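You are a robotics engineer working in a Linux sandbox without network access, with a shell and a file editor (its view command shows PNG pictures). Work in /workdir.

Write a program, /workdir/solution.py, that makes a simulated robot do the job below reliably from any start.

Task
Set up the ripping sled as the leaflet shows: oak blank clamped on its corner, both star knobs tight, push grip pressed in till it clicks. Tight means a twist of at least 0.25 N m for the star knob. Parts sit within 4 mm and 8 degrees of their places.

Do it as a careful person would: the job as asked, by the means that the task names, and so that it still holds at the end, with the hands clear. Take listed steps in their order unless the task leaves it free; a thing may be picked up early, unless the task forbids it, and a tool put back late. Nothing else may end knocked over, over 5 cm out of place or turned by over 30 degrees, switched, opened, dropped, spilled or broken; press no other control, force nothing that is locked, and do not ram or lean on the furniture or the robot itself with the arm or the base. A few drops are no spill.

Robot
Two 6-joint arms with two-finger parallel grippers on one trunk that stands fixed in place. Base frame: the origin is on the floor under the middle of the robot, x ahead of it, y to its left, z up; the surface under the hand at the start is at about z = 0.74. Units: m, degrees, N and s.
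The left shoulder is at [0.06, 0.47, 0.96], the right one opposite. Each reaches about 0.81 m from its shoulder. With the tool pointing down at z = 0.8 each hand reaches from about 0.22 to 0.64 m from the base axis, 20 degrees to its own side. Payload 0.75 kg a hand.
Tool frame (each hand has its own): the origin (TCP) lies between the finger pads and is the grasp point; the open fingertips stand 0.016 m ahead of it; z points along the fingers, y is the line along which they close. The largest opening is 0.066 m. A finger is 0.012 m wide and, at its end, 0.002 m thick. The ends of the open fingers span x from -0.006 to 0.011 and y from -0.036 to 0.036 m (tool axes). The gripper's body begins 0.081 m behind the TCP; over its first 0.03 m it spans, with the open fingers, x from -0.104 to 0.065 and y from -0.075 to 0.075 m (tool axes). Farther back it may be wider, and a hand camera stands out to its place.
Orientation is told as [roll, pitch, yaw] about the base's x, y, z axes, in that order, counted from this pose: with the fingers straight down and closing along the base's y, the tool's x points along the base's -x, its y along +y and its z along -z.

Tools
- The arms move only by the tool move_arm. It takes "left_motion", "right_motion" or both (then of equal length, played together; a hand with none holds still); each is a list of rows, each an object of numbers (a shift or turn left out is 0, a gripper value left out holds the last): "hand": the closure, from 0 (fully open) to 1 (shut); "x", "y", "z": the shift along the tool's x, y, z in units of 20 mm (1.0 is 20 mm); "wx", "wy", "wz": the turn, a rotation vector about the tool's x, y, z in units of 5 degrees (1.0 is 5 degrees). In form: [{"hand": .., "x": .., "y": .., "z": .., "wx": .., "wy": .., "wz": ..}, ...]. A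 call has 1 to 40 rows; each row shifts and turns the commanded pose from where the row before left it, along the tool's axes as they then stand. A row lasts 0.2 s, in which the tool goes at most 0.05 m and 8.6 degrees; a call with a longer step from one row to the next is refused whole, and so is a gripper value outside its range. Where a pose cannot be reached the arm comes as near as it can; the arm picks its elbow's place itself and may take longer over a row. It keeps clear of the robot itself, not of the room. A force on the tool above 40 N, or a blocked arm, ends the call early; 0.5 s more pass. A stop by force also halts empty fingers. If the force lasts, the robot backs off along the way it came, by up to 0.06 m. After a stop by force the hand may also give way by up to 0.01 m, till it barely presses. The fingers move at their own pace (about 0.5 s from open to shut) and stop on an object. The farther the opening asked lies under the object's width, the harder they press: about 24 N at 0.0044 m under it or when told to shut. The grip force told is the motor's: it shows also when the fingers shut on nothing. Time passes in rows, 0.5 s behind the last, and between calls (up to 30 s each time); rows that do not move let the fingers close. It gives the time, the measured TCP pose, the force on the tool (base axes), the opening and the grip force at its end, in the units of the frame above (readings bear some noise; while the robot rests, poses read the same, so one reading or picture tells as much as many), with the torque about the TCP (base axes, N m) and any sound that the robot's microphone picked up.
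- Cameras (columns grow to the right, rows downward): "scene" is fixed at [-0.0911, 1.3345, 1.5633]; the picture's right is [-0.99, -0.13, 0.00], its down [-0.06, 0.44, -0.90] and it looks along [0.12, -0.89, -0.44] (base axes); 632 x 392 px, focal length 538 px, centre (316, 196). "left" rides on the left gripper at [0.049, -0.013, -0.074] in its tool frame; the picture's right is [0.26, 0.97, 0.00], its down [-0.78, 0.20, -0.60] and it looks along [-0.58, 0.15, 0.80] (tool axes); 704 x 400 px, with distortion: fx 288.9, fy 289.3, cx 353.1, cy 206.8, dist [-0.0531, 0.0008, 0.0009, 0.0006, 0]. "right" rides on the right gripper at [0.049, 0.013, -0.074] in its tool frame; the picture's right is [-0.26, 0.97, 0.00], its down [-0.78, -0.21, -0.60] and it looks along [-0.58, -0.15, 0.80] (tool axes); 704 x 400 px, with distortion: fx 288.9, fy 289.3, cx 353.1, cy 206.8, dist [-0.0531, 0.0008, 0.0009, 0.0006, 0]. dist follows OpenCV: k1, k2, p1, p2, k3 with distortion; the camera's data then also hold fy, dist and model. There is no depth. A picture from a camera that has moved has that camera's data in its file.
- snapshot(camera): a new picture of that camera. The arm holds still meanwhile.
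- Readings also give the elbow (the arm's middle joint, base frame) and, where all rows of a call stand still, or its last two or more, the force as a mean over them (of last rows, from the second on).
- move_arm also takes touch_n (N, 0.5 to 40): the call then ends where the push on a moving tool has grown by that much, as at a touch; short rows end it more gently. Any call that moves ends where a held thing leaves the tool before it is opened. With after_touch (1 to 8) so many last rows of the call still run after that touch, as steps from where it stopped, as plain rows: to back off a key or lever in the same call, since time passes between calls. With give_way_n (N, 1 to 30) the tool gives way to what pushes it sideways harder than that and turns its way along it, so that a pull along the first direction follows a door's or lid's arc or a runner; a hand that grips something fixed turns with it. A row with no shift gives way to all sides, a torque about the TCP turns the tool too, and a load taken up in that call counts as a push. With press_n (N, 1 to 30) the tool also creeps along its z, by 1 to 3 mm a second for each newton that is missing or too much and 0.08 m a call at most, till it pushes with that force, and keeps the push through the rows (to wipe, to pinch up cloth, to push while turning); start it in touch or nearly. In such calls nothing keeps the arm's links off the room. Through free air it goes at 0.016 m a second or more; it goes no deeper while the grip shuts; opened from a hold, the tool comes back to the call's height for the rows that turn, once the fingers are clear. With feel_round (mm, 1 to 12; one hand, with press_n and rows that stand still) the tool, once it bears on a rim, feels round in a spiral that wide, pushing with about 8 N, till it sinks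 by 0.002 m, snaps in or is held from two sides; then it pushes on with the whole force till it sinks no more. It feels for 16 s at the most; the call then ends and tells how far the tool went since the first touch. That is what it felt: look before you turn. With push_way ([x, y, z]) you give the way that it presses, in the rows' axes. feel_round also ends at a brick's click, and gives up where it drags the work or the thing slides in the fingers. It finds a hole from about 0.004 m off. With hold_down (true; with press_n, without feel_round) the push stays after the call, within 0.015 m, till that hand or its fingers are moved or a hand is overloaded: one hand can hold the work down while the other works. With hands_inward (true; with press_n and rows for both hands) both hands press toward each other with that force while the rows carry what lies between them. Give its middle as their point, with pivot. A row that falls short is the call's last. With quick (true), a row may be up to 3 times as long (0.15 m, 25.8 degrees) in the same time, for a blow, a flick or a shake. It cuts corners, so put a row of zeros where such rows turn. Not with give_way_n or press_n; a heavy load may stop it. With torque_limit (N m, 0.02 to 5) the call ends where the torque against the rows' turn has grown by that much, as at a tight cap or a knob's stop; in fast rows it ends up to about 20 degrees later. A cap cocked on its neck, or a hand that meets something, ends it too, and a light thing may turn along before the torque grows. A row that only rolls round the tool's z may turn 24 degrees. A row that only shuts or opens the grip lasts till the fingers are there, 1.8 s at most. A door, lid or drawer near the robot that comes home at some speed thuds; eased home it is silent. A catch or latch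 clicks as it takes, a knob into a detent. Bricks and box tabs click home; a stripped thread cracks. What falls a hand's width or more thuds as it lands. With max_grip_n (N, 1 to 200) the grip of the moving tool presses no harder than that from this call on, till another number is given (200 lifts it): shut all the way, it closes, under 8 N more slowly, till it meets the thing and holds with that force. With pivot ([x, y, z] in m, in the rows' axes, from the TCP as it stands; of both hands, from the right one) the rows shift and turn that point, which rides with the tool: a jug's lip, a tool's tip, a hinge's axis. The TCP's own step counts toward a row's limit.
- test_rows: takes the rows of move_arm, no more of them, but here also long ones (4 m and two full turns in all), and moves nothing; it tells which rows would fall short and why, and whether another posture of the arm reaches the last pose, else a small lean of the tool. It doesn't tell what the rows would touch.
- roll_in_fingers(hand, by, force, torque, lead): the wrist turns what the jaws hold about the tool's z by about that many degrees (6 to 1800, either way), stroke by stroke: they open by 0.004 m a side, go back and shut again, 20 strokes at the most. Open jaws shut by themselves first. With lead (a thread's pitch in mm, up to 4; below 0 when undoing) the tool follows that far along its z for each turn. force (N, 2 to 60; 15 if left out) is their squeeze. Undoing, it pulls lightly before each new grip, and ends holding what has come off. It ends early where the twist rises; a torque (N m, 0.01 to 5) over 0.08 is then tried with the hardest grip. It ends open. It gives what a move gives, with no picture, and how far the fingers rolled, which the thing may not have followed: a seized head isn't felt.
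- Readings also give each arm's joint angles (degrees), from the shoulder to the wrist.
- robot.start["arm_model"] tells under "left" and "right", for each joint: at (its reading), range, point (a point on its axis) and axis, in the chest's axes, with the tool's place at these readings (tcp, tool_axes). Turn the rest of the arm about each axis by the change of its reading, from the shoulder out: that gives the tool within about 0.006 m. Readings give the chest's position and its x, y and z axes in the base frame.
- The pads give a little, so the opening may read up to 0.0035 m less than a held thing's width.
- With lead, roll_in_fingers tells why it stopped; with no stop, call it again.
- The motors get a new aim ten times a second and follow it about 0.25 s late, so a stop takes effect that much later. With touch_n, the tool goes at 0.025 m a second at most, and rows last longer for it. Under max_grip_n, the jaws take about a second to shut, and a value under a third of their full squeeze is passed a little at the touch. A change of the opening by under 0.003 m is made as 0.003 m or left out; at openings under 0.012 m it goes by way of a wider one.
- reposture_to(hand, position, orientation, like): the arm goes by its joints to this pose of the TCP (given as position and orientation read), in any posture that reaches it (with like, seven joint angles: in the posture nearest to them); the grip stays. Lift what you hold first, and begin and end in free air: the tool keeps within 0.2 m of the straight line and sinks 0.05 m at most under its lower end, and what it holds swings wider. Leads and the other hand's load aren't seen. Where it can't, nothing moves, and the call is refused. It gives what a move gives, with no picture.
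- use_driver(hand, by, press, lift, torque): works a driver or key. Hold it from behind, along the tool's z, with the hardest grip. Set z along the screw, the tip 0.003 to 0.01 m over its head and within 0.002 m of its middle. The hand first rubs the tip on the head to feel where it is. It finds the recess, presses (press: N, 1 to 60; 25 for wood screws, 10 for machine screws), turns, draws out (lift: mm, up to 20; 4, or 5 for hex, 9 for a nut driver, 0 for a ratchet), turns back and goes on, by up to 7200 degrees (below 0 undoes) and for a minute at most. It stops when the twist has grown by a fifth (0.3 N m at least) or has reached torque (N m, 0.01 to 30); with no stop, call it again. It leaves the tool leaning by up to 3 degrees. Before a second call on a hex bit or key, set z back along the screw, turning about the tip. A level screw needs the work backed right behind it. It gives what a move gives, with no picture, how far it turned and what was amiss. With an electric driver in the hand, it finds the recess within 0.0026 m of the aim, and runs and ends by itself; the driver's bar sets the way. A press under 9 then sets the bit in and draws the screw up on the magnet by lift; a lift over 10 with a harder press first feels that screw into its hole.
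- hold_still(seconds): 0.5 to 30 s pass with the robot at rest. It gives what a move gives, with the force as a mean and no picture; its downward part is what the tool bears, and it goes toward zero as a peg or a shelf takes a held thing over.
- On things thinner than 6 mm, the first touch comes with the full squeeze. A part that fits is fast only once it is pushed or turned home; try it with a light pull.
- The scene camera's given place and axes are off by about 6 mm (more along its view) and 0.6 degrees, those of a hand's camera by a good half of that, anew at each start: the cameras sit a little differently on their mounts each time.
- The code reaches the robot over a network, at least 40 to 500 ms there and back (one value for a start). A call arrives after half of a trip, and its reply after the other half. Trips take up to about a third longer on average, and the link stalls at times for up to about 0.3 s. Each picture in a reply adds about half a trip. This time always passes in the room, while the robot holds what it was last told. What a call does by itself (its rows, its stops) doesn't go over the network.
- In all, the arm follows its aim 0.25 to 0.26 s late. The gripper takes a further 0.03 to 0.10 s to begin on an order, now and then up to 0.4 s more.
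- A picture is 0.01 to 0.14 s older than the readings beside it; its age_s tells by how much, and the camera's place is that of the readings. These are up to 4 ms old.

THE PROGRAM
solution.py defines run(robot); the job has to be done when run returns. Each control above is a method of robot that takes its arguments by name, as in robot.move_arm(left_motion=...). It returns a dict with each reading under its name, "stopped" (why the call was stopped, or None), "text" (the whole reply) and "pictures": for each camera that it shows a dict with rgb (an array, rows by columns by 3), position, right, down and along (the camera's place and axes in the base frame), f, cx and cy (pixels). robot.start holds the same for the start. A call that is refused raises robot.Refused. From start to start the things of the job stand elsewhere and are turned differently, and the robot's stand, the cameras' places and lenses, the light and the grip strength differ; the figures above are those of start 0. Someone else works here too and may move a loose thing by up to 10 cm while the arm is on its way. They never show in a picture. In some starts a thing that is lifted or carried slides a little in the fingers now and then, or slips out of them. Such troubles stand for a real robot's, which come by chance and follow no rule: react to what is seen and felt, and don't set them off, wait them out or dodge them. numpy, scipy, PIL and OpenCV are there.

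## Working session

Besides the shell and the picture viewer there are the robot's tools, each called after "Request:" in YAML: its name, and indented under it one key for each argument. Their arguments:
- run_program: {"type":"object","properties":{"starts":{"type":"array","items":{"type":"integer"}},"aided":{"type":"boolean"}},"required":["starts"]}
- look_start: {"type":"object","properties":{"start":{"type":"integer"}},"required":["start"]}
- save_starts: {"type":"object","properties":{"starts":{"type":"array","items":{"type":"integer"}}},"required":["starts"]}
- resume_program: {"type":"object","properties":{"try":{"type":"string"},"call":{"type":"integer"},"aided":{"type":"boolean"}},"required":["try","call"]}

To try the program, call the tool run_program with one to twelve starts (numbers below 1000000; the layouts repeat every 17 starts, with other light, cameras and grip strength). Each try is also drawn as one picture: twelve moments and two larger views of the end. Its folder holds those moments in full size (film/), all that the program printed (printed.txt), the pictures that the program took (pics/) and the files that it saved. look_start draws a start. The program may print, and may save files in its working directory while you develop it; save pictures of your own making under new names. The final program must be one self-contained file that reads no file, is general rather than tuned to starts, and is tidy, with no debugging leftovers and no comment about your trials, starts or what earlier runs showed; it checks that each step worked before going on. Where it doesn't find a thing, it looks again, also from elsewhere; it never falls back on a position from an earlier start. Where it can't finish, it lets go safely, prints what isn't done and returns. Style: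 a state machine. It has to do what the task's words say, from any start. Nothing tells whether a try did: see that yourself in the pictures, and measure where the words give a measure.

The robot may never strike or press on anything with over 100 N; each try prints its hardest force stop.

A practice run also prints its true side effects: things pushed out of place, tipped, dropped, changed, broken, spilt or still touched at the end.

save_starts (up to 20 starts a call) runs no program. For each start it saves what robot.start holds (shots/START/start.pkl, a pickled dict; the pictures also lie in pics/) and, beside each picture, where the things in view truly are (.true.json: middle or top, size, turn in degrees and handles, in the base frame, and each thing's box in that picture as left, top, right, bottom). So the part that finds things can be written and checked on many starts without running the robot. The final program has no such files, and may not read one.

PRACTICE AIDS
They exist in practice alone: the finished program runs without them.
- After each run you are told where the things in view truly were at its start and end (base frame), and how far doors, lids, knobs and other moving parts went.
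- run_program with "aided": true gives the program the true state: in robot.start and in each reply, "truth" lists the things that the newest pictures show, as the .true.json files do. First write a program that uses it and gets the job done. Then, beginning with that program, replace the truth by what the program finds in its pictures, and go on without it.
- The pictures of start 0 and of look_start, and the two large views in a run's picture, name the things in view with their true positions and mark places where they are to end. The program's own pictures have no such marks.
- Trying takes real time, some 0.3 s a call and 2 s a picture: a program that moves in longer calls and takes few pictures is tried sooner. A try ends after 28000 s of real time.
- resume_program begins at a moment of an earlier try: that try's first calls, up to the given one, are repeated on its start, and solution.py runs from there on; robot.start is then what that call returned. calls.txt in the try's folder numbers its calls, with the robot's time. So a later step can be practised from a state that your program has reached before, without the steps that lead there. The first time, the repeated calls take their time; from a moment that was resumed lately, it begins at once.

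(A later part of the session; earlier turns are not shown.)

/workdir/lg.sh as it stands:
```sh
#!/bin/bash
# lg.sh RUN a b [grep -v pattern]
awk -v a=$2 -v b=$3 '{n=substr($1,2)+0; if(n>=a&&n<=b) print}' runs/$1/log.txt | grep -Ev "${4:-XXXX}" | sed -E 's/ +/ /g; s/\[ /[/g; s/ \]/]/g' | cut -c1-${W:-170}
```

```bash
cd /workdir && cat src/l_job.py src/h_find.py
```

```text
from k_hands import *


# ---------------------------------------------------------------- the job

def pair(kind, x, y, z, depth, **more):
    return [Seat(kind, x, side * y, z, depth, **more) for side in (1, -1)]


def leaflet():
    """The leaflet's steps in their order, each with its seats."""
    return [pair(VEE, -32, 70, -8, 8), pair(STOP, -32, 129, -14, 14), [Seat(GRIP, 38, 0, -12.8, 13)],
            pair(POST, 44, 70, -13, 13), [Seat(BLANK, -32, 0, 29, 30, roll=45)], pair(BAR, 10, 70, 50, 26),
            pair(WASHER, 10, 70, 66, 10, ease=4), pair(KNOB, 10, 70, 67.5, 8.5, ease=7.3, sweep=4)]


# Where to aim beside a seat's middle, try after try, in millimetres.
ROSETTE = mm((0, 0), (0, 0), (0, 1.3), (0, -1.3), (1.3, 0), (-1.3, 0))


class Job:
    """The state machine. Each state is a method that gives the next one."""

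    MOST_TROUBLES = 10
    MOST_STATES = 900

    def __init__(self, robot):
        self.rig, self.steps = Hands(robot), leaflet()
        self.foreman = Foreman(self.rig, self.steps)
        self.plan, self.seat, self.trouble, self.missed = Plan(), None, None, None
        self.troubles = self.doubts = self.tries = self.searches = 0

    def run(self, state):
        for _ in range(self.MOST_STATES):
            say(state.__name__.upper(), "t", round(LOG.get("clock", 0)))  #dev
            keep(self, state)  #dev
            try:
                state = state()
            except Trouble as trouble:
                say("TROUBLE", trouble)  #dev
                self.trouble, self.troubles = trouble, self.troubles + 1
                state = self.recover if self.troubles <= self.MOST_TROUBLES else None
            if state is None:
                break
        self.finish()

    def open_seats(self):
        return next(filter(None, ([seat for seat in step if not seat.done] for step in self.steps)), [])

    def survey(self):
        """Finds the sled, sets the arms by it, and finds the parts and what else stands on the table."""
        sights = self.rig.calibrate()
        self.rig.take_stock(sights)
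        self.rig.map_table(sights)
        return self.choose

    def choose(self):
        """Settles what is to be done next."""
        seats, foreman = self.open_seats(), self.foreman
        if not seats:
            return None
        self.seat, self.tries = next((seat for seat in seats if seat.thing), seats[0]), 0
        if self.seat.thing:
            return self.click if self.seat.kind is GRIP else self.tighten if self.seat.tight else self.screw
        if self.missed or not foreman.loose(self.seat.kind):
            return self.seek
        self.plan = foreman.rescue() or foreman.deliver(seats) or foreman.unblock(foreman.loose(self.seat.kind))
        if self.plan is None:
            self.plan = Plan()
            raise Lost(foreman.loose(self.seat.kind)[0])
        tell_plan(self.plan)  #dev
        return self.fetch

    def seek(self):
        """Looks for a part that is missing."""
        kind, spot = self.missed or (self.seat.kind, None)
        self.missed, self.searches = None, self.searches + 1
        if not self.rig.seek(kind, spot, self.searches - 1):
            raise Trouble(f"a {kind.name} isn't to be found")
        return self.choose

    def fetch(self):
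        """Takes the part up."""
        plan = self.plan
        self.foreman.shunned.append(plan.thing.pose @ plan.hold.grasp)
        if self.rig.take(plan.thing, plan.hold, self.doubts > 1):
            self.doubts = 0
            return self.carry
        self.foreman.shunned.pop()
        self.doubts += 1
        return self.choose

    def carry(self):
        """Brings the part over its goal; plans anew if it has slid in the fingers or the sled has moved."""
        rig, plan = self.rig, self.plan
        thing, hold, sled = plan.thing, plan.hold, rig.sled.pose
        over = shift(z=plan.seat.depth if plan.seat else 0)
        sight = rig.hover(thing, hold, over @ plan.target)
        if plan.seat and thing.kind is not BLANK and rig.fix(sight, 21) is None:
            rig.regain(hold.arm)
            rig.hover(thing, hold, over @ rig.sled.pose @ inv(sled) @ plan.target)
        if plan.seat:
            plan.target = rig.sled.pose @ inv(sled) @ plan.target
        slid = gap(hold.shut, inv(thing.local))
        if norm(slid[3:]) > 7 * DEG or norm(slid[:3]) > 5 * MM or norm(gap(sled, rig.sled.pose)[:2]) > 8 * MM:
            hold.grasp = hold.shut = inv(thing.local)
            hold.cost = 0.0
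            seats = next(step for step in self.steps if step[0].kind is thing.kind)
            planner = self.foreman.planner(thing)
            other = planner.way([hold], plan.seat) if plan.seat else planner.indirect([hold], seats[0])
            if other.hold:
                self.plan = other
                tell_plan(self.plan)  #dev
                return self.carry
        return self.insert if plan.seat else self.set_down

    def set_down(self):
        """Puts the part on the table, to be taken anew."""
        self.rig.set_down(self.plan.thing, self.plan.hold, self.plan.target)
        return self.choose

    def insert(self):
        """Puts the part into its seat and lets go of it."""
        rig, plan = self.rig, self.plan
        thing, hold, self.seat = plan.thing, plan.hold, plan.seat
        self.seated, aside = inv(rig.sled.pose) @ plan.target, ROSETTE[self.tries % len(ROSETTE)]
        self.tries, rig.link.heard = self.tries + 1, ""
        put_in = rig.start_thread if thing.kind is KNOB else rig.insert
        if not put_in(thing, hold, plan.seat, self.seated, aside) and not (thing.kind is GRIP and rig.link.heard):
            if self.tries > len(ROSETTE):
                raise Trouble(f"the {thing.kind.name} doesn't go in")
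            hold.arm.sync()
            hold.arm.glide(shift(z=plan.seat.depth + 0.01 + (plan.target - thing.pose)[2, 3]) @ hold.arm.pose(), 0.006)
            plan.target = rig.sled.pose @ self.seated
            return self.carry
        thing.place(thing.pose, rig.gauge)
        rig.withdraw(hold)
        if thing.kind is KNOB:
            self.seat.thing = thing
            return self.screw
        return self.check

    def check(self):
        """Looks whether the part sits in its seat; if it doesn't, it counts as loose again."""
        rig, plan = self.rig, self.plan
        clicked = plan.thing.kind is GRIP and bool(rig.link.heard)
        if not rig.is_seated(plan.hold.arm, plan.thing, self.seated) and not clicked:
            raise Trouble(f"the {plan.thing.kind.name} isn't in its seat")
        self.seat.thing = plan.thing
        return self.click if plan.thing.kind is GRIP and not clicked else self.tick

    def tick(self):
        """Ticks the seat off."""
        say("DONE", self.seat.kind.name)  #dev
        self.seat.done, self.foreman.shunned = True, []
        self.troubles = self.searches = 0
        return self.choose

    def click(self):
        """Presses the push grip in till it clicks."""
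        if not self.rig.push_home(self.seat.thing, self.seat):
            raise Trouble("the push grip hasn't clicked")
        return self.tick

    def take_knob(self):
        """Takes hold of the knob on its stud for a stroke; gives the hold, the stroke's angle and the knob's axis."""
        rig, seat = self.rig, self.seat
        if seat.stroke is None:
            seat.stroke = self.foreman.planner(seat.thing).stroke(seat)
            say("STROKE", seat.stroke[0].arm.side, seat.stroke[1] / DEG, float(seat.stroke[0].cost), "tilt", math.degrees(math.acos(-seat.stroke[0].grasp[2, 2])))  #dev
        hold, angle = seat.stroke
        return hold, angle, rig.regrip(seat.thing, hold, shift(z=max(seat.height, 0)) @ seat.pose)

    def screw(self):
        """Gives the knob one stroke."""
        rig, seat = self.rig, self.seat
        hold, angle, point = self.take_knob()
        hold.arm.bear(2, point)
        went = rig.orbit(hold.arm, point, angle, 0.02, 2, **({"torque_limit": 0.2} if seat.height < 0.7 * PITCH else {}))
        seat.turned += went
        say("   turned", seat.turned / DEG)  #dev
        rig.release(hold)
        if seat.height < -seat.ease:
            raise Trouble("the star knob doesn't get tight")
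        return self.tighten if went < angle - 4 * DEG else self.screw

    def tighten(self):
        """Turns the knob on till it is tight. The other knob, if that was tight before, is then tried once more."""
        rig, seat = self.rig, self.seat
        hold, _, point = self.take_knob()
        went, twist = rig.tighten(hold.arm, point)
        seat.turned += went
        say("   TWIST", twist, "after", went / DEG, "in all", seat.turned / DEG)  #dev
        rig.release(hold)
        if twist < 1.6 * TIGHT:
            return self.screw
        rig.leave()
        if seat.height > 3 * MM:
            raise Trouble("the star knob binds before it is down")
        for twin in self.steps[-1]:
            twin.done = twin.done and seat.tight
        seat.tight = True
        return self.tick

    def recover(self):
        """Gets the hands free after a trouble, and forgets a thing that was lost."""
        rig, trouble = self.rig, self.trouble
        if rig.sled is None or len(rig.things) == 1:
            return self.survey
        lost = trouble.thing if isinstance(trouble, Lost) else None
        for arm in rig.arms:
            arm.sync()
            load = rig.load(arm)
            if load and (load is lost or arm.width < 4 * MM):
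                lost = load
            elif load:
                arm.glide(shift(z=0.03) @ arm.pose(), 0.008)
                self.plan.hold.grasp, self.plan.hold.cost = inv(load.local), 0.0
                plan = self.foreman.planner(load).indirect([self.plan.hold], self.seat if self.seat.kind is load.kind else
                                                           next(step[0] for step in self.steps if step[0].kind is load.kind))
                self.plan, self.tries = plan if plan.hold else self.plan, 0
                return self.carry
            elif arm.hand > 0.9 and arm.width > 4 * MM:
                arm.grip(min(arm.width + 12 * MM, OPEN))
        if lost in rig.things and not (lost is self.seat.thing and self.seat.turned > 4 * math.pi):
            self.missed = lost.kind, lost.middle
            rig.things.remove(lost)
            for step in self.steps:
                for seat in step:
                    if seat.thing is lost:
                        seat.thing, seat.done, seat.tight = None, False, False
        rig.leave()
        return self.choose

    def finish(self):
        """Lets go of all, takes the hands away, and tells what isn't done."""
        rig = self.rig
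        try:
            for arm in rig.arms:
                if rig.load(arm):
                    rig.lower(rig.load(arm), shift(z=rig.table), 0)
                    rig.load(arm).place(rig.load(arm).pose)
                if arm.hand > 0.9:
                    arm.grip(min(arm.width + 12 * MM, OPEN))
            rig.leave()
            for arm in rig.arms:
                rig.park(arm)
        except Trouble as trouble:
            print("The hands couldn't be taken away:", trouble)
        undone = [seat.kind.name for step in self.steps for seat in step if not seat.done]
        print(f"Not done: {', '.join(undone)} ({self.trouble})" if undone else "The sled is set up.")


def run(robot):
    return debug(robot)  #dev
    job = Job(robot)
    job.run(job.survey)
from g_space import *


# ---------------------------------------------------------------- finding things

NO_MATCH = Match(np.eye(4), np.zeros((6, 6)), 0.0, 0)


def best(matches):
    return max(matches, key=lambda match: match.merit, default=NO_MATCH)


class Thing:
    """A thing on the table, in a hand, or in its seat on the sled."""

    def __init__(self, kind, pose, carrier=None):
        self.kind = kind
        self.place(pose, carrier)

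    def place(self, pose, carrier=None, snug=False):
        """It is at this pose, and from now on rides with the carrier, if any; a snug one can't move on it."""
        self.carrier, self.local, self.snug = carrier, inv(carrier.pose()) @ pose if carrier else pose, snug

    @property
    def pose(self):
        return self.carrier.pose() @ self.local if self.carrier else self.local

    @property
    def middle(self):
        return apply(self.pose, self.kind.middle)


def bodies(things, but=None):
    return [(thing.kind.shape, thing.pose) for thing in things if thing is not but]


def likeness(view, tint):
    """How much each pixel has this tint; no tint at all stands for black."""
    colour = view.colour()
    off = np.linalg.norm(colour[..., :2] - np.float32(tint), axis=2) / (0.045 + 0.14 * norm(tint))
    return np.exp(-0.5 * off ** 2) * (1 if any(tint) else np.clip(-colour[..., 2] / 0.25 - 0.4, 0, 1))


def from_above(sight, image, height):
    """The image laid on a level plane, cell by cell; zero where it doesn't reach."""
    x, y = Space.X[::4, ::4], Space.Y[::4, ::4]
    seen = apply(inv(sight.camera), np.stack([x, y, np.full(x.shape, height)], -1))
    covered = (seen[..., 2] > 0.55 * np.hypot(seen[..., 0], seen[..., 1])) & (np.linalg.norm(seen, axis=2) < 0.62)
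    at = np.dstack([sight.view.pixels(seen), covered]).astype(np.float32)
    at = cv2.warpAffine(at, np.array([[4.0, 0, 0], [0, 4, 0]]), Space.X.shape[::-1])
    return cv2.remap(image, np.where(at[..., 2:] > 0.999, at[..., :2], np.float32(-9)), None, cv2.INTER_NEAREST)


def colour_seeds(kind, way, sights, floor, taken, count):
    """The places on the table where the pictures show the most of this kind's colour within its footprint."""
    middle, level = apply(way, kind.middle), floor + np.median(apply(way, kind.cloud)[:, 2])
    total = sum(from_above(sight, np.float32(np.dstack([likeness(sight.view, kind.tint) * sight.view.free,
                                                        sight.view.free])), level) for sight in sights)
    plan = total[..., 0] / (total[..., 1] + 0.4 + len(sights) / 12) * ~taken
    footprint = (apply(way, kind.cloud) - middle)[:, :2]
    half = int(kind.radius / Space.CELL) + 6
    yaws, responses = np.arange(0, 180, 6 if kind.radius > 0.045 else 30) * DEG, []
    for yaw in yaws:
        inside = np.zeros((2 * half + 1,) * 2, np.float32)
        corners = np.rint((footprint @ rot_z(yaw)[:2, :2].T)[:, ::-1] / Space.CELL + half).astype(np.int32)
        cv2.fillConvexPoly(inside, cv2.convexHull(corners), 1)
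        around = cv2.dilate(inside, np.ones((9, 9))) - inside
        responses.append(cv2.filter2D(plan, -1, inside / inside.sum() - 0.7 * around / around.sum()))
    best, seeds = np.max(responses, 0), []
    while len(seeds) < count and best.max() > 0.12:
        cell = np.unravel_index(best.argmax(), best.shape)
        spot = (Space.X[cell], Space.Y[cell], floor)
        seeds.append(frame(rot_z(yaws[np.argmax([response[cell] for response in responses])]), spot))
        best[np.hypot(Space.X - spot[0], Space.Y - spot[1]) < max(0.025, kind.radius / 2)] = 0
    return seeds


def nearest(sights, kind, spot, count):
    """The sights that show the most of a thing at this spot from nearest by."""
    ring = spot + np.c_[polygon(0.7 * kind.radius), np.full(12, 0.01)]
    worth = []
    for sight in sights:
        seen = apply(inv(sight.camera), ring)
        worth.append((sight.view.shows(sight.view.pixels(seen)) & (seen[:, 2] > 0.03)).mean() / norm(seen.mean(0)))
    return [sights[k] for k in np.argsort(worth)[::-1][:count] if worth[k] > 1.1]


def resting(kind, pose, across, turn, rise, lean):
    """How far a resting thing may be from a pose, in its own axes; millimetres and degrees."""
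    change = adjoint(inv(pose) @ shift(*apply(pose, kind.middle)))
    return change @ spread(across, across, rise, lean, lean, turn) @ change.T


def squared(kind, pose, table):
    """The nearest pose in which a thing rests squarely on the table, the rail or the sled; None if it is far from any."""
    way = kind.rests[kind.lying(pose)]
    ups = (way @ kind.alike)[:, 2, :3] @ pose[:3, :3].T
    up, middle = ups[ups[:, 2].argmax()], apply(pose, kind.middle)
    heights = table + apply(way, kind.middle)[2] + mm(0, 12, 21)
    height = heights[np.abs(heights - middle[2]).argmin()]
    if up[2] < math.cos(9 * DEG) or abs(height - middle[2]) > 4.5 * MM:
        return None
    return frame(rot(np.cross(up, UP)) @ pose[:3, :3], [*middle[:2], height]) @ shift(*-kind.middle)


def lay_over(kind, pose, cov, sights, others, widths=(4, 2.5, 1.5, 1, 0.8)):
    return fit([(sight.view, sight.camera, others) for sight in sights], kind.shape, pose, cov, widths)


def search(kind, way, seed, reach, sights, others, keep=2):
    """Looks for a thing that lies this way within reach of the seed, and gives its best matches."""
    sights = nearest(sights, kind, seed[:3, 3], 6)
    if not sights:
        return []
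    if kind.radius > 0.045:
        yaws = [a + half for a in range(-8, 9, 4) for half in (0, 180)[:3 - kind.turns]]
    else:
        upright = abs(way[2, 2]) > 0.99
        yaws = [0] if upright and kind.round else np.arange(0, 360 / (kind.turns if upright else 1), 12)
    steps = np.arange(-reach, reach + MM, 3 * MM)
    shifts = np.array([shift(x, y) for x in steps for y in steps])
    poses, scores = [], []
    for yaw in yaws:
        pose = seed @ frame(rot_z(yaw * DEG)) @ shift(*-apply(way, kind.middle)[:2]) @ way
        poses.append(shifts @ pose)
        scores.append(sum(scan(sight.view, kind.shape, inv(sight.camera) @ pose, inv(pose) @ poses[-1],
                               5 if norm(sight.camera[:3, 3] - seed[:3, 3]) > 0.22 else 9, 80) for sight in sights[:3]))
    return [lay_over(kind, pose, resting(kind, pose, 4, 6, *((3, 7) if kind.leans else (1, 0.3))), sights, others)
            for pose in peaks(np.concatenate(scores), np.concatenate(poses), keep, 9 * MM)]


def roam(sight, shape, pose, cov, others, reach=42):
    """Looks for the sled within so many millimetres, and some degrees, of a pose."""
    steps, heights = np.linspace(-reach, reach, 15), (-20, 0, 20) if cov[2, 2] > (3 * MM) ** 2 else (0,)
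    motions = np.array([frame(rot_z(a * DEG), mm(x, y, z))
                        for a in range(-12, 13, 3) for x in steps for y in steps for z in heights])
    scores = scan(sight.view, shape, inv(sight.camera) @ pose, motions, 13)
    return best(fit([(sight.view, sight.camera, others)], shape, pose, cov, (8, 5, 3, 2, 1.2, 0.8, 0.8), pose @ motion)
                for motion in peaks(scores, motions, 4, reach / 5 * MM))


def find_sled(sight, shape, table, cov):
    """The best match for the sled anywhere in a picture."""
    seeds = colour_seeds(SLED, SLED.rests[0], [sight], table, np.zeros(Space.X.shape, bool), 2)
    return best(roam(sight, shape, seed @ frame(rot_z(turn)) @ SLED.rests[0], cov, []) for seed in seeds for turn in circle(2))


def tinted(kind, pose, sights):
    """How much of this kind's colour the pictures show at a pose."""
    inner = apply(pose, 0.6 * kind.cloud[::5] + 0.4 * kind.middle)
    values = []
    for sight in nearest(sights, kind, apply(pose, kind.middle), 4):
        row, col, shown = sight.view.cell(sight.view.pixels(apply(inv(sight.camera), inner)))
        values += list(likeness(sight.view, kind.tint)[row[shown], col[shown]])
    return np.mean(values) if values else 0.0


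def footprints(things, table, margin=0.0):
    heights = np.zeros(Space.X.shape, np.float32)
    for shape, pose in bodies(things):
        Space.stamp(heights, shape, shift(z=-table) @ pose)
    return cv2.distanceTransform(np.uint8(heights < MM), cv2.DIST_L2, 3) * Space.CELL <= margin


def apart(kind, pose, thing):
    """Whether a thing of this kind at this pose is clear of another one's inside."""
    inner = apply(inv(thing.pose) @ pose, 0.5 * (kind.cloud[::4] + kind.middle))
    within = np.any([(inner @ planes[:, :3].T < planes[:, 3]).all(1) for planes, _ in thing.kind.shape.solids], 0)
    return within.mean() < 0.15 and (thing.kind is not kind or norm(apply(pose, kind.middle) - thing.middle) > 0.014)


def seeds_for(kind, ways, sights, table, known, count):
    """Where to look for things of a kind that lie in one of these ways: each a way, a spot and the reach round it."""
    if kind.tint is None:
        return [(way, thing.pose @ shift(x, 0, 12 * MM - 1.4 * way[2, 3]), 24 * MM)
                for way in ways for thing in known if thing.kind is RAIL for x in mm(-24, 24)]
    taken = footprints(known, table)
    return [(way, seed, 12 * MM) for way in ways
            for seed in colour_seeds(kind, way, sights, table, taken, count + (3 if kind.radius > 0.045 else 11))]


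def find(kind, seeds, sights, known, count, least=0.46):
    """Up to so many things of this kind near the seeds that are not among the known ones."""
    others, found = bodies(known), []
    matches = [match for way, seed, reach in seeds for match in search(kind, way, seed, reach, sights, others)]
    for match in sorted(matches, key=lambda match: -match.merit):
        if (len(found) < count and match.merit > least and all(apart(kind, match.pose, thing) for thing in known + found)
                and (kind.tint is None or tinted(kind, match.pose, sights) > (0.4 if any(kind.tint) else 0.15))):
            found.append(Thing(kind, match.pose))
            say("found", kind.name, match.merit, found[-1].middle / MM, "lying", kind.lying(match.pose))  #dev
    return found


def silhouettes(sight, things):
    """The pixels that these things cover, with a margin."""
    covered = np.zeros(sight.view.free.shape, np.uint8)
    for thing in things:
        seen = apply(inv(sight.camera) @ thing.pose, thing.kind.cloud[::3])
        seen = seen[seen[:, 2] > 0.5 * np.hypot(seen[:, 0], seen[:, 1])]
        if len(seen):
            cv2.fillConvexPoly(covered, cv2.convexHull(np.rint(sight.view.pixels(seen)).astype(np.int32)), 1)
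    return cv2.dilate(covered, np.ones((11, 11))) > 0


def carve(sights, table, things):
    """How high things that aren't known reach over each cell, and which cells were seen to be bare table."""
    votes = []
    for sight in sights:
        view = sight.view
        edged = cv2.GaussianBlur(cv2.dilate(view.edges()[0], cv2.getStructuringElement(cv2.MORPH_CROSS, (3, 3))), (0, 0), 1)
        marked = (np.linalg.norm(view.colour()[..., :2], axis=2) > 0.1) | (edged > 0.63)
        telling = (cv2.erode(view.free, np.ones((5, 5))) > 0) & ~silhouettes(sight, things)
        votes.append(np.uint8(np.dstack([marked & telling, ~marked & telling])))
    heights, standing, bare = np.zeros(Space.X.shape, np.float32), True, None
    for height in np.r_[2:40:6, 40:260:15] * MM:
        marks, clears = np.moveaxis(sum(from_above(sight, vote, table + height) for sight, vote in zip(sights, votes)), 2, 0)
        standing = standing & (marks >= 2) & (marks >= 3.0 * clears)
        heights[standing] = height * 1.25 + MM
        bare = (clears >= 2) & (clears >= 3.0 * marks) if bare is None else bare
    return cv2.dilate(cv2.erode(heights, np.ones((2, 2))), np.ones((3, 3))), bare
```

```bash
cd /workdir && cat src/f_arm.py src/g_space.py
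```

```text
from e_parts import *


# ---------------------------------------------------------------- the arms

UPPER_ARM = (0.05955, 0.3)
FOREARM = 0.3
HAND = 0.2
CRANK = math.atan2(*UPPER_ARM)
DOWN = np.diag([-1.0, 1.0, -1.0])
JOINTS = [0, 1, 3, 4, 5, 6]
# How far an arm may truly be from its readings: its stand's shift and tilt, its joints' zeros, its camera's seat.
ARM_ERRORS = np.r_[mm(6, 6, 3), np.array([0.4, 0.4, 1.5, 1, 1, 4, 2, 4]) * DEG, mm(0.6, 0.6, 0.6), [0.15 * DEG] * 3]
# The joints' stiffness in N m per radian, and the lag at which each one breaks away from its friction.
STIFFNESS = np.array([67, 230, 223, 37, 63, 7.5])
FRICTION = np.array([0.25, 0.9, 0.4, 0.25, 0.2, 0.35]) * DEG
LOG = dict(calls=[], pics=[], count=0, text=[])  #dev
U6 = np.array([MM, MM, MM, DEG, DEG, DEG])  #dev
np.set_printoptions(precision=1, suppress=True, linewidth=200)  #dev
def say(*words):  #dev
    LOG["text"].append(f"[{LOG['count']}] " + " ".join(f"{w:.2f}" if isinstance(w, float) else str(w) for w in words))  #dev
def shown(tag, *items):  #dev
    LOG["pics"][-1]["tag"] = tag; LOG["pics"][-1]["items"] += [(k.name, p) for k, p in items]  #dev
def note_call(arm, tag, options):  #dev
    LOG["calls"].append(dict(n=LOG["count"], tag=tag, side=arm.side, aim=arm.aim, q=arm.q, sag=arm.sag(arm.q), pose=arm.pose(), reply={k: v for k, v in arm.link.reply.items() if k not in ("pictures", "text", "truth")}, options=options))  #dev


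class Trouble(Exception):
    """A step that didn't work out."""


def spin(axis, angles):
    """Turns about the y (1) or z (2) axis, one matrix for each angle."""
    R = np.zeros(np.shape(angles) + (3, 3))
    a, b = (2, 0) if axis == 1 else (0, 1)
    R[..., axis, axis] = 1
    R[..., a, a] = R[..., b, b] = np.cos(angles)
    R[..., b, a] = np.sin(angles)
    R[..., a, b] = -np.sin(angles)
    return R


class Link:
    """The line to the robot. Each reply tells both arms where they are."""

    def __init__(self, robot):
        self.robot, self.reply, self.heard = robot, robot.start, ""
        self.arms = [Arm(self, side) for side in ("left", "right")]

    def call(self, name, **arguments):
        try:
            self.reply = getattr(self.robot, name)(**arguments)
        except self.robot.Refused as refusal:
            raise Trouble(f"{name} was refused: {refusal}") from refusal
        LOG["count"] += 1; LOG["clock"] = self.reply.get("clock", LOG.get("clock", 0))  #dev
        self.heard += str(self.reply.get("heard") or "")
        if self.reply.get("heard"): say("   HEARD", self.reply["heard"])  #dev
        for arm in self.arms:
            arm.note(self.reply)
        return self.reply


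class Arm:
    """One arm: where it reads, where it was told to be, and how far its readings are from the truth."""

    def __init__(self, link, side):
        self.link, self.side, self.readings = link, side, {}
        start, model = link.reply, link.reply["arm_model"][side]
        self.sign = math.copysign(1, model["axis"][0][2])
        self.shoulder = np.array(start["chest position"]) + model["point"][1]
        self.limits = np.radians(np.array(model["range"])[JOINTS])
        self.errors = np.zeros(len(ARM_ERRORS))
        self.note(start)
        picture = start["pictures"][side]
        axes = Rotation.from_matrix(np.array([picture["right"], picture["down"], picture["along"]]).T).as_matrix()
        self.seat = inv(self.chain(self.q)) @ frame(axes, picture["position"])
        self.aim, self.hand = self.q.copy(), 0.0

    def note(self, reply):
        self.readings.update({key.split("_", 1)[1]: value for key, value in reply.items() if key.startswith(self.side + "_")})
        turn = Rotation.from_euler("xyz", self.readings["orientation"], degrees=True).as_matrix() @ DOWN
        self.q = self.solve(frame(turn, self.readings["position"]))[0]
        self.width = float(self.readings["width"])
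        if reply.get("stopped"):
            self.aim = self.q.copy()

    def chain(self, q):
        """The tool's pose at these joint angles, as the robot reckons it."""
        q = np.asarray(q)
        upper = spin(2, self.sign * q[..., 0]) @ spin(1, q[..., 1])
        fore = upper @ spin(1, q[..., 2])
        tool = fore @ spin(2, self.sign * q[..., 3]) @ spin(1, q[..., 4]) @ spin(2, self.sign * q[..., 5])
        T = np.zeros(q.shape[:-1] + (4, 4))
        T[..., :3, :3], T[..., 3, 3] = tool, 1
        T[..., :3, 3] = self.shoulder + upper @ [UPPER_ARM[0], 0, UPPER_ARM[1]] + FOREARM * fore[..., 2] + HAND * tool[..., 2]
        return T

    def solve(self, T):
        """The joint angles for a pose as the robot reckons it, and the reach to spare in metres."""
        wrist = T[..., :3, 3] - HAND * T[..., :3, 2] - self.shoulder
        out, far, upper = np.hypot(wrist[..., 0], wrist[..., 1]), np.linalg.norm(wrist, axis=-1), math.hypot(*UPPER_ARM)
        bend = np.arccos(np.clip((far ** 2 - upper ** 2 - FOREARM ** 2) / (2 * upper * FOREARM), -1, 1))
        lift = np.arctan2(out, wrist[..., 2]) - np.arctan2(FOREARM * np.sin(bend), upper + FOREARM * np.cos(bend)) - CRANK
        swing = np.arctan2(wrist[..., 1], wrist[..., 0])
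        M = np.swapaxes(spin(2, swing) @ spin(1, lift + bend + CRANK), -1, -2) @ T[..., :3, :3]
        q = [self.sign * swing, lift, bend + CRANK, self.sign * np.arctan2(M[..., 1, 2], M[..., 0, 2]),
             np.arccos(np.clip(M[..., 2, 2], -1, 1)), self.sign * np.arctan2(M[..., 2, 1], -M[..., 2, 0])]
        return np.stack(q, -1), upper + FOREARM - far

    def stand(self, errors):
        return shift(*self.shoulder) @ nudge(np.r_[errors[:5], 0]) @ shift(*-self.shoulder)

    def pose(self, q=None, errors=None):
        """The tool's true pose."""
        errors = self.errors if errors is None else errors
        return self.stand(errors) @ self.chain((self.q if q is None else q) + errors[5:11])

    def camera(self, q=None, errors=None):
        errors = self.errors if errors is None else errors
        return self.pose(q, errors) @ self.seat @ nudge(errors[11:])

    def joints(self, T):
        """The readings at which the tool truly has this pose, and the reach to spare."""
        q, spare = self.solve(inv(self.stand(self.errors)) @ T)
        return q - self.errors[5:11], spare

    def room(self, q):
        """How far these joint angles keep from their limits and from the wrist's dead point."""
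        left = np.minimum(q - self.limits[:, 0], self.limits[:, 1] - q + np.radians([0, 1.3, 0, 0, 0, 0]))
        return np.minimum((left * [1, 7, 1, 1, 1, 1]).min(-1), q[..., 4])

    def sag(self, q):
        """How far the soft joints hang beyond their aim under the arm's weight."""
        hand = math.sin(q[1] + q[2] + q[4])
        return np.array([0, 1.1 + 0.5 * hand, 0.4, 0, 0.5 * hand - 0.1, 0]) * DEG

    def sync(self):
        """Sets the commanded pose anew, so that the arm stays where it is and pushes on nothing."""
        aim = self.q - self.sag(self.q)
        T = self.chain(aim)
        angles = Rotation.from_matrix(T[:3, :3] @ DOWN).as_euler("xyz", degrees=True)
        try:
            if not self.link.call("reposture_to", hand=self.side, position=T[:3, 3].tolist(), orientation=angles.tolist(),
                                  like=np.insert(np.degrees(aim), 2, 0).tolist())["stopped"]:
                self.aim = aim
        except Trouble:
            say("   SYNC REFUSED")  #dev
            self.play(self.route([aim], 0.01))
        note_call(self, "sync", {})  #dev

    def play(self, aims, hand=None, **options):
        """Sends one row for each set of joint angles. Only a call with options may be stopped; it tells if it was."""
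        self.hand = self.hand if hand is None else float(np.clip(hand, 0, 1))
        for first in range(0, len(aims), 40):
            chunk = list(aims[first:first + 40])
            poses = self.chain(np.array([self.aim] + chunk))
            steps = [gap(a, b) / [0.02, 0.02, 0.02, 5 * DEG, 5 * DEG, 5 * DEG] for a, b in zip(poses, poses[1:])]
            rows = [dict(zip(("x", "y", "z", "wx", "wy", "wz"), step.tolist()), hand=self.hand) for step in steps]
            stopped = self.link.call("move_arm", **{self.side + "_motion": rows}, **options)["stopped"]
            if not stopped:
                self.aim = np.array(chunk[-1])
            note_call(self, __import__("sys")._getframe(1).f_code.co_name, options)  #dev
            if stopped and not options:
                raise Trouble(stopped)
            if stopped:
                return True
        return False

    def route(self, corners, pace):
        """Joint angles through the corners from the present aim, at so many metres a row at most, eased at both ends."""
        corners = np.array([self.aim] + list(corners))
        fine = np.vstack([corners[:1]] + [np.linspace(a, b, 25)[1:] for a, b in zip(corners, corners[1:])])
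        poses = self.chain(fine)
        moved = np.linalg.norm(np.diff(poses[:, :3, 3], axis=0), axis=1)
        turned = np.linalg.norm(np.diff(poses[:, :3, :3], axis=0), axis=(1, 2)) / math.sqrt(2)
        turned = np.maximum(turned, 0.7 * np.abs(np.diff(fine, axis=0)).max(1))
        rows = np.r_[0, np.cumsum(np.maximum(moved / pace, turned / min(7.5 * DEG, pace / 0.08)) + 1e-9)]
        count = math.ceil(rows[-1] + 0.5) + 1
        speeds = np.minimum(np.minimum(np.arange(count) + 0.5, count - np.arange(count) - 0.5) / 1.5, 1)
        while rows[-1] > speeds.sum():
            speeds = np.insert(speeds, len(speeds) // 2, 1)
        at = np.cumsum(speeds) / speeds.sum() * rows[-1]
        return list(np.stack([np.interp(at, rows, joint) for joint in fine.T], 1))

    def slack(self):
        """How far each joint's aim is ahead of it, apart from its sag."""
        return self.aim - self.q + self.sag(self.q)

    def take_up(self, slack, step):
        """The slack at which the joints follow this step at once."""
        way = np.sign(step)
        return slack + way * np.maximum(0.8 * FRICTION - way * slack, 0) * np.minimum(np.abs(step) / (0.2 * DEG), 1)

    def load(self, force, point, q):
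        """The lag that lets each joint bear its share of a push straight down at a point of the tool."""
        return self.jacobian(point, q)[:, 2] * -force / STIFFNESS

    def move(self, *corners, pace=0.035):
        """Goes through these joint readings, allowing for sag and friction."""
        aims = [q - self.sag(q) + self.take_up(0, q - last) for last, q in zip((self.q,) + corners, corners)]
        self.play(self.route(aims, pace))

    def follow(self, poses, pace, force=0, **options):
        """Goes through poses that lie close together, each joint taking up its friction as it sets off."""
        q, aims, most = self.q, [], FRICTION + 0.4 * DEG
        slack = np.clip(self.slack() - self.load(force, PAD, q), -most, most)
        for goal in self.joints(np.array(poses))[0]:
            if np.abs(goal - q).max() > 0.6:
                raise Trouble("the wrist would swing round")
            slack = self.take_up(slack, goal - q)
            aims += [end - self.sag(end) + slack + self.load(force, PAD, end) for end in (q, goal)]
            q = goal
        return self.play(self.route(aims, pace), **options)

    def glide(self, goal, pace=0.012, **options):
        """Goes to a pose in a straight line."""
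        start = self.pose()
        way = gap(start, goal)
        count = int(max(norm(way[:3]) / 0.015, norm(way[3:]) / 0.1)) + 1
        return self.follow([start @ nudge(way * (k + 1) / count) for k in range(count)], pace, **options)

    def step(self, change):
        """Moves the joints by a little; those that aren't to move keep their slack."""
        slack = self.take_up(np.clip(self.slack(), -2.5 * FRICTION, 2.5 * FRICTION), change)
        self.play(self.route([self.q - self.sag(self.q) + slack + change], 0.02))

    def settle(self, goal, point, across, height, tries=7, short=0.0):
        """Edges a point of the tool toward where it is at the goal, to within so much.

        With short, it stays so far above the goal, on the line along which the shoulder alone would lower it.
        """
        down = self.jacobian(point, self.q)[1] if short else UP

        def miss(q):
            pose = self.pose(q)
            left = apply(goal, point) - apply(pose, point)
            return np.r_[left[:2] - down[:2] / down[2] * left[2], left[2] + short, rotvec(goal[:3, :3] @ pose[:3, :3].T)]

        weights = 1 / np.r_[mm(0.3, 0.3, 0.3 * height / across), np.radians([0.8, 0.8, 0.5])]
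        for _ in range(tries):
            left = miss(self.q)
            if norm(left[:2]) < across and abs(left[2]) < height and norm(left[3:]) < 1.5 * DEG:
                break
            rate = np.array([left - miss(self.q + 1e-4 * joint) for joint in np.eye(6)]).T / 1e-4
            freedom = np.radians([0.25, 0.1 if abs(left[2]) < 5 * MM else 1, 0.4, 1.5, 1.5, 2])
            self.step(np.linalg.lstsq(np.vstack([rate * weights[:, None], np.diag(1 / freedom)]),
                                      np.r_[left * weights, np.zeros(6)], rcond=None)[0].clip(-2 * DEG, 2 * DEG))
        say("   settled", miss(self.q) / U6, _)  #dev

    def drop(self, metres):
        """Lowers the hand by the shoulder alone."""
        self.step(np.eye(6)[1] * metres / -self.jacobian(PAD, self.q)[1, 2])

    def is_held(self, point):
        """Whether something keeps a point of the tool from swinging aside."""
        middle, places = self.q - self.sag(self.q), []
        for swing in np.radians([1.4, -1.4, 0]):
            self.play(self.route([middle + np.eye(6)[0] * swing], 0.008))
            places.append(apply(self.pose(), point))
        say("   tug", (places[0] - places[2]) / MM, (places[1] - places[2]) / MM)  #dev
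        return norm(places[0] - places[1]) < 2.5 * MM

    def jacobian(self, point, q):
        """For each joint, how a point of the tool shifts as it moves."""
        moved = self.pose(q + 1e-5 * np.eye(7, 6)) @ np.r_[point, 1]
        return (moved[:6, :3] - moved[6, :3]) / 1e-5

    def bear(self, force, point):
        """Leans straight down with a point of the tool."""
        friction = 0.8 * FRICTION * np.tanh(self.jacobian(point, self.q)[:, 2] / -0.05)
        aim = self.q - self.sag(self.q) + self.load(force, point, self.q) + friction
        self.play(self.route([aim], 0.008) + [aim])

    def feel(self, force, radius):
        """Presses straight down and feels round for a hole, within so many millimetres."""
        self.play([self.aim] * 3, press_n=force, push_way=(-self.pose()[2, :3]).tolist(), feel_round=radius)
        say("   felt:", str(self.link.reply["stopped"])[:110])  #dev
        self.sync()

    def grip(self, width):
        self.play([self.aim] * 3, hand=1 - width / OPEN)


class Sight:
    """A picture together with the readings at which it was taken."""

    def __init__(self, arm, picture):
        self.arm, self.q, self.width = arm, arm.q.copy(), arm.width
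        self.view = View(picture)

    def mask(self):
        self.view.free, self.view.fields = free_pixels(self.view, self.arm.seat, self.width), {}
        return self

    def unmask(self):
        self.view.free, self.view.fields = np.ones_like(self.view.free), {}
        return self

    @property
    def camera(self):
        return self.arm.camera(self.q)


class Gauge:
    """A Kalman filter over both arms' errors and the sled's pose, fed with sightings of the sled."""

    SCATTER = spread(0.25, 0.25, 0.25, 0.06, 0.06, 0.06)

    def __init__(self, arms, sled):
        self.arms, self.origin = list(arms), sled
        self.first = np.diag(np.r_[ARM_ERRORS, ARM_ERRORS, mm(50, 50, 10), 0.1 * DEG, 0.1 * DEG, 15 * DEG] ** 2)
        self.cov = self.first.copy()
        self.set(np.zeros(len(self.cov)))

    def set(self, state):
        self.state = state
        self.sled = self.origin @ nudge(state[-6:])
        for arm in self.arms:
            arm.errors = state[self.part(arm)]

    def pose(self):
        return self.sled

    def part(self, arm):
        first = self.arms.index(arm) * len(ARM_ERRORS)
        return slice(first, first + len(ARM_ERRORS))

    def predict(self, arm, q):
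        """The sled's pose in the camera's frame, and how it changes with the state."""
        def seen(state):
            return inv(arm.camera(q, state[self.part(arm)])) @ self.origin @ nudge(state[-6:])

        pose, size = seen(self.state), len(self.state)
        rate = np.zeros((6, size))
        for k in [*range(size)[self.part(arm)], *range(size - 6, size)]:
            rate[:, k] = gap(pose, seen(self.state + 1e-5 * np.eye(size)[k])) / 1e-5
        return pose, rate

    def doubt(self, sight):
        rate = self.predict(sight.arm, sight.q)[1]
        return rate @ self.cov @ rate.T + self.SCATTER

    def learn(self, sightings, afresh=False):
        """Takes in (arm, readings, sled's pose in the camera's frame, information on it) for some pictures."""
        before = np.zeros(len(self.state)) if afresh else self.state
        for _ in range(4 if afresh else 1):
            info = np.linalg.inv(self.first if afresh else self.cov)
            pull = info @ (before - self.state)
            for arm, q, seen, told in sightings:
                pose, rate = self.predict(arm, q)
                weight = told @ np.linalg.inv(np.eye(6) + self.SCATTER @ told)
                info, pull = info + rate.T @ weight @ rate, pull + rate.T @ weight @ gap(pose, seen)
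            self.set(self.state + np.linalg.solve(info, pull))
        self.cov = np.linalg.inv(info)

    def anchor(self):
        """From now on all places are told in the frame in which the sled is where it now seems to be."""
        self.cov = self.cov - self.cov[:, -6:] @ np.linalg.solve(self.cov[-6:, -6:] + 1e-10 * np.eye(6), self.cov[-6:])

    def move(self, pose):
        """The sled has been moved to this pose on the table."""
        self.set(np.r_[self.state[:-6], self.state[-6:] + gap(self.sled, pose) * [1, 1, 0, 0, 0, 1]])
        self.loosen(5 * MM, 2 * DEG)

    def loosen(self, metres, angle):
        """Allows for the sled having been moved on the table."""
        self.cov[-6:, -6:] += np.diag([metres ** 2, metres ** 2, 0, 0, 0, angle ** 2])
from f_arm import *


# ---------------------------------------------------------------- free space

GRIPPER_BOXES = [((-25, 25), (-75, 75), (-108, -81)), ((25, 66), (-30, 30), (-100, -68)),
                 ((-106, -25), (-24, 24), (-150, -98)), ((-30, 30), (-32, 32), (-215, -108))]
# A finger's sections: z, then its span in x and its span out from the pad.
FINGER_SECTIONS = np.array([(16, -1.3, 8.4, 0, 2.3), (-34, -19.5, 19, 5, 24), (-50, -25, 28, 6.5, 28), (-81, -25, 22, 8, 32)])


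def skin(spans, spacing):
    """Points on the faces of a box."""
    axes = [np.linspace(a, b, max(2, round((b - a) / spacing) + 1)) for a, b in spans]
    grid = np.stack(np.meshgrid(*axes), -1).reshape(-1, 3)
    return grid[np.isclose(grid[:, :, None], np.array(spans)[None]).any((1, 2))]


def finger_skin():
    """Points all over a finger, in millimetres; toward its root they keep a margin round it."""
    rings = []
    for z in np.r_[16, 12, 8:-76:-6]:
        x0, x1, y0, y1 = (np.interp(-z, -FINGER_SECTIONS[:, 0], column) for column in FINGER_SECTIONS[:, 1:].T)
        margin = np.interp(-z, (-12, 30), (0, 2.5))
        ring = skin(((x0 - margin, x1 + margin), (y0, y1 + margin), (z - 100, z + 100)), 5.5)
        rings.append(ring[ring[:, 2] == np.unique(ring[:, 2])[1]] * [1, 1, 0] + [0, 0, z])
    return np.vstack(rings)


def gripper_shape():
    """The gripper and its nearly shut fingers, with room to spare."""
    shape = Shape(20 * MM)
    for x, y, z in np.array(GRIPPER_BOXES + [((-25, 28), (-40, 40), (-81, -20)), ((-5, 10), (-18, 18), (-20, 6))]) * MM:
        outline = rectangle(np.ptp(x) + 0.02, np.ptp(y) + 0.02, x.mean(), y.mean())
        shape.cage(outline, z[0] - 0.01, z[1] + 0.01)
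        shape.solid(prism_planes(outline, z[0] - 0.01, z[1] + 0.01))
    return shape


GRIPPER = gripper_shape()
BODY_SKIN = np.vstack([skin(spans, 13) for spans in GRIPPER_BOXES]) * MM
BODY_MARGIN = 5 * MM
FINGER_SKIN = finger_skin()


def solid_tops(planes, x, y):
    """How high a convex solid reaches over these spots; minus infinity beside it."""
    room = planes[:, 3] - x[..., None] * planes[:, 0] - y[..., None] * planes[:, 1]
    slope = np.where(np.abs(planes[:, 2]) < 1e-6, 1e-6, planes[:, 2])
    top = np.where(slope > 0, room / slope, np.inf).min(-1)
    bottom = np.where(slope < 0, room / slope, -np.inf).max(-1)
    return np.where(top > bottom, top, -np.inf)


class Space:
    """How far any point is from the table and from what stands on it."""

    CELL = 2.5 * MM
    LAYER = 3 * MM
    CORNER = np.array([0.0, -0.8])
    X, Y = np.meshgrid(np.arange(400) * CELL + CORNER[0], np.arange(640) * CELL + CORNER[1], indexing="ij")
    FAR = 0.04

    def __init__(self, table, clutter, bare, bodies):
        self.table = table
        self.heights = clutter.copy()
        for shape, pose in bodies:
            self.stamp(self.heights, shape, shift(z=-table) @ pose)
        self.open = cv2.distanceTransform(np.uint8(bare & (self.heights < MM)), cv2.DIST_L2, 3) * self.CELL
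        self.levels = np.r_[np.arange(40) * self.LAYER, 0.12 + np.arange(16) * 4 * self.LAYER]
        self.distance = np.empty((len(self.levels),) + self.X.shape, np.float16)
        below = np.zeros(self.X.shape, np.float32)
        for k, level in enumerate(self.levels):
            beside = cv2.distanceTransform((self.heights < level).astype(np.uint8), cv2.DIST_L2, 3) * self.CELL
            rise = level - self.levels[max(k - 1, 0)]
            below = np.minimum(np.minimum(np.maximum(beside - self.CELL / 2, 0), below + rise), self.FAR)
            self.distance[k] = below

    @classmethod
    def cells(cls, points):
        index = np.rint((points[..., :2] - cls.CORNER) / cls.CELL).astype(np.intp)
        return np.clip(index[..., 0], 0, cls.X.shape[0] - 1), np.clip(index[..., 1], 0, cls.X.shape[1] - 1)

    @classmethod
    def stamp(cls, heights, shape, pose):
        rows, cols = cls.cells(apply(pose, shape.cloud()))
        area = np.s_[max(rows.min() - 8, 0):rows.max() + 9, max(cols.min() - 8, 0):cols.max() + 9]
        for planes, _ in shape.solids:
            placed = moved_planes(planes, pose)
            placed[:, 3] += 0.6 * MM * (1 - np.abs(placed[:, 2]))
            heights[area] = np.maximum(heights[area], solid_tops(placed, cls.X[area], cls.Y[area]))

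    def clear(self, poses, points):
        """For each pose, the least distance of these points of it from anything; below zero within something."""
        where = np.float32(points) @ np.float32(poses[..., :3, :3]).swapaxes(-1, -2) + np.float32(poses[..., None, :3, 3])
        rows, cols = self.cells(where)
        z = where[..., 2] - self.table
        layer = np.clip(np.searchsorted(self.levels, z) - 1, 0, len(self.levels) - 1)
        over = z - self.heights[rows, cols]
        return np.minimum(self.distance[layer, rows, cols] + self.LAYER / 2, over).min(-1)

    def room(self, poses, points):
        """For each pose, how much bare table there is all round under these points of it."""
        return self.open[self.cells(points @ poses[:, :3, :3].swapaxes(1, 2) + poses[:, None, :3, 3])].min(1)

    def gripper(self, poses, width):
        """The fingers' clearance, or what the body's counts for, whose place is less sure."""
        fingers = self.clear(poses, np.vstack(on_fingers(FINGER_SKIN, width)))
        return np.minimum(fingers, 0.6 * (self.clear(poses, BODY_SKIN) - BODY_MARGIN))
```

```bash
cd /workdir && cp -r src old_src8 && ls runs | tail -8 && W=150 ./lg.sh 022_start134 60 175 "lower|sled |settle|behold" | head -120
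```

```text
021_start113
021_start114
022_start127
022_start131
022_start132
022_start133
022_start134
022_start135
[60] found rack 0.75 [519.4 -311.7 749.3] lying 0
[60] found washer rail 0.62 [346.1 -311.8 745.7] lying 0
[60] found blank 0.74 [330.3 -40.7 754.9] lying 0
[60] found clamp bar 0.81 [372.6 300. 748.6] lying 0
[60] found clamp bar 0.80 [639.3 64.2 747.7] lying 0
[60] found vee block 0.81 [559. 192.2 755.6] lying 0
[60] found vee block 0.80 [397. 396.9 755.7] lying 0
[60] found end stop 0.83 [472.1 189.9 766.4] lying 0
[60] found end stop 0.80 [340.6 155. 766.1] lying 0
[60] found heel post 0.76 [620.9 -51.9 778.5] lying 0
[60] found heel post 0.70 [638.7 -190.9 778.1] lying 0
[60] found push grip 0.67 [686.7 -338. 755.4] lying 0
[60] found star knob 0.71 [514.6 -243.1 751.9] lying 0
[60] found star knob 0.63 [322.8 -234. 752.2] lying 0
[60] found washer 0.80 [323.1 -310.5 754.3] lying 0
[60] found washer 0.77 [374.2 -311.8 754.2] lying 0
[60] CHOOSE t 104
[60] PLAN vee block [559. 192.2 755.6] left tilt 0 > 0 pad [0. 0. 15.] cost 0.64 to [455.9 43.1 753.1]
[60] FETCH t 104
[64] locate vee block 0.87 248 [-0.4 0. 0.1 -0. -0. -0.1]
[67] askew 0.58 0.59 [-0.2 -1.8 2. -0.4 0.2 -0.3]
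[67] locate vee block 0.58 496 [-0.2 -1.7 1.8 -0.1 0.1 -0.3]
[72] grip 35.10 of 36.00 tool moved [-0.3 0.3 -1.5 -0.4 -0.4 -0.3]
[73] TROUBLE stopped in row 6 (left hand): the held thing left the tool; the commanded pose is now the measured one
[73] RECOVER t 154
[75] CHOOSE t 156
[75] SEEK t 156
[82] found vee block 0.58 [841.4 474. 754.5] lying 0
[82] CHOOSE t 168
[82] PLAN vee block [397. 396.9 755.7] left tilt 0 > 0 pad [0. 0. 15.] cost 0.64 to [455.9 43.1 753.1]
[82] FETCH t 168
[85] locate vee block 0.88 248 [-0.7 0. 0. -0. -0. -0.1]
[88] locate vee block 0.85 496 [-0.1 -0. 0.3 -0. 0. -0.]
[90] grip 35.10 of 36.00 tool moved [0.2 -0.1 0.8 0.1 0.1 -0.2]
[91] CARRY t 182
[91] tight travel -8.36
[93] INSERT t 186
[103] entered [0.9 -1.2 -1.]
[106] IN [-0.8 0.5 0.1] [0.2 0.1 -0.1]
[109] CHECK t 205
[112] SEATED? vee block 0.81 248 [-0.1 0.5 0.1 0.1 -0.7 0.] free 0.82 [0.1 0.6 0.2 0.5 -1.1 -0.1]
[112] TICK t 207
[112] DONE vee block
[112] CHOOSE t 207
[112] TROUBLE the vee block isn't where it was
[112] RECOVER t 207
[114] CHOOSE t 211
[114] SEEK t 211
[141] found vee block 0.83 [504.2 196.4 759.1] lying 2
[141] CHOOSE t 284
[141] PLAN vee block [504.2 196.4 759.1] left tilt 12 ~ 12 pad [0. 0. 17.] cost 75.07 to [360.1 -50. 758.1]
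[141] FETCH t 284
[144] locate vee block 0.81 256 [0.4 -0. -0.8 -0. 0.3 0.]
[147] locate vee block 0.73 512 [0.1 0.2 0.3 -0.1 0.1 0.]
[150] grip 46.80 of 48.00 tool moved [-0.3 -1.2 -0. -0. 0.3 -0.1]
[151] CARRY t 308
[153] SET_DOWN t 315
[158] set down [-1. -0.2 1.2 -0.6 0.2 -0.1]
[161] CHOOSE t 328
[161] PLAN vee block [376.2 -51. 758.1] right tilt 0 ~ 0 pad [0. 0. 17.] cost 74.65 to [360.1 -50. 758.1]
[161] FETCH t 328
[165] askew 0.64 0.65 [0.2 -0.5 -1.1 0.3 0. 0.5]
[165] locate vee block 0.64 256 [0.1 -0.3 -1. 0.1 0.1 0.1]
[168] askew 0.62 0.62 [0.3 -0.4 0. 0.4 -0.2 0.3]
[168] locate vee block 0.62 512 [0.2 -0.4 0. 0.2 -0.1 0.1]
```

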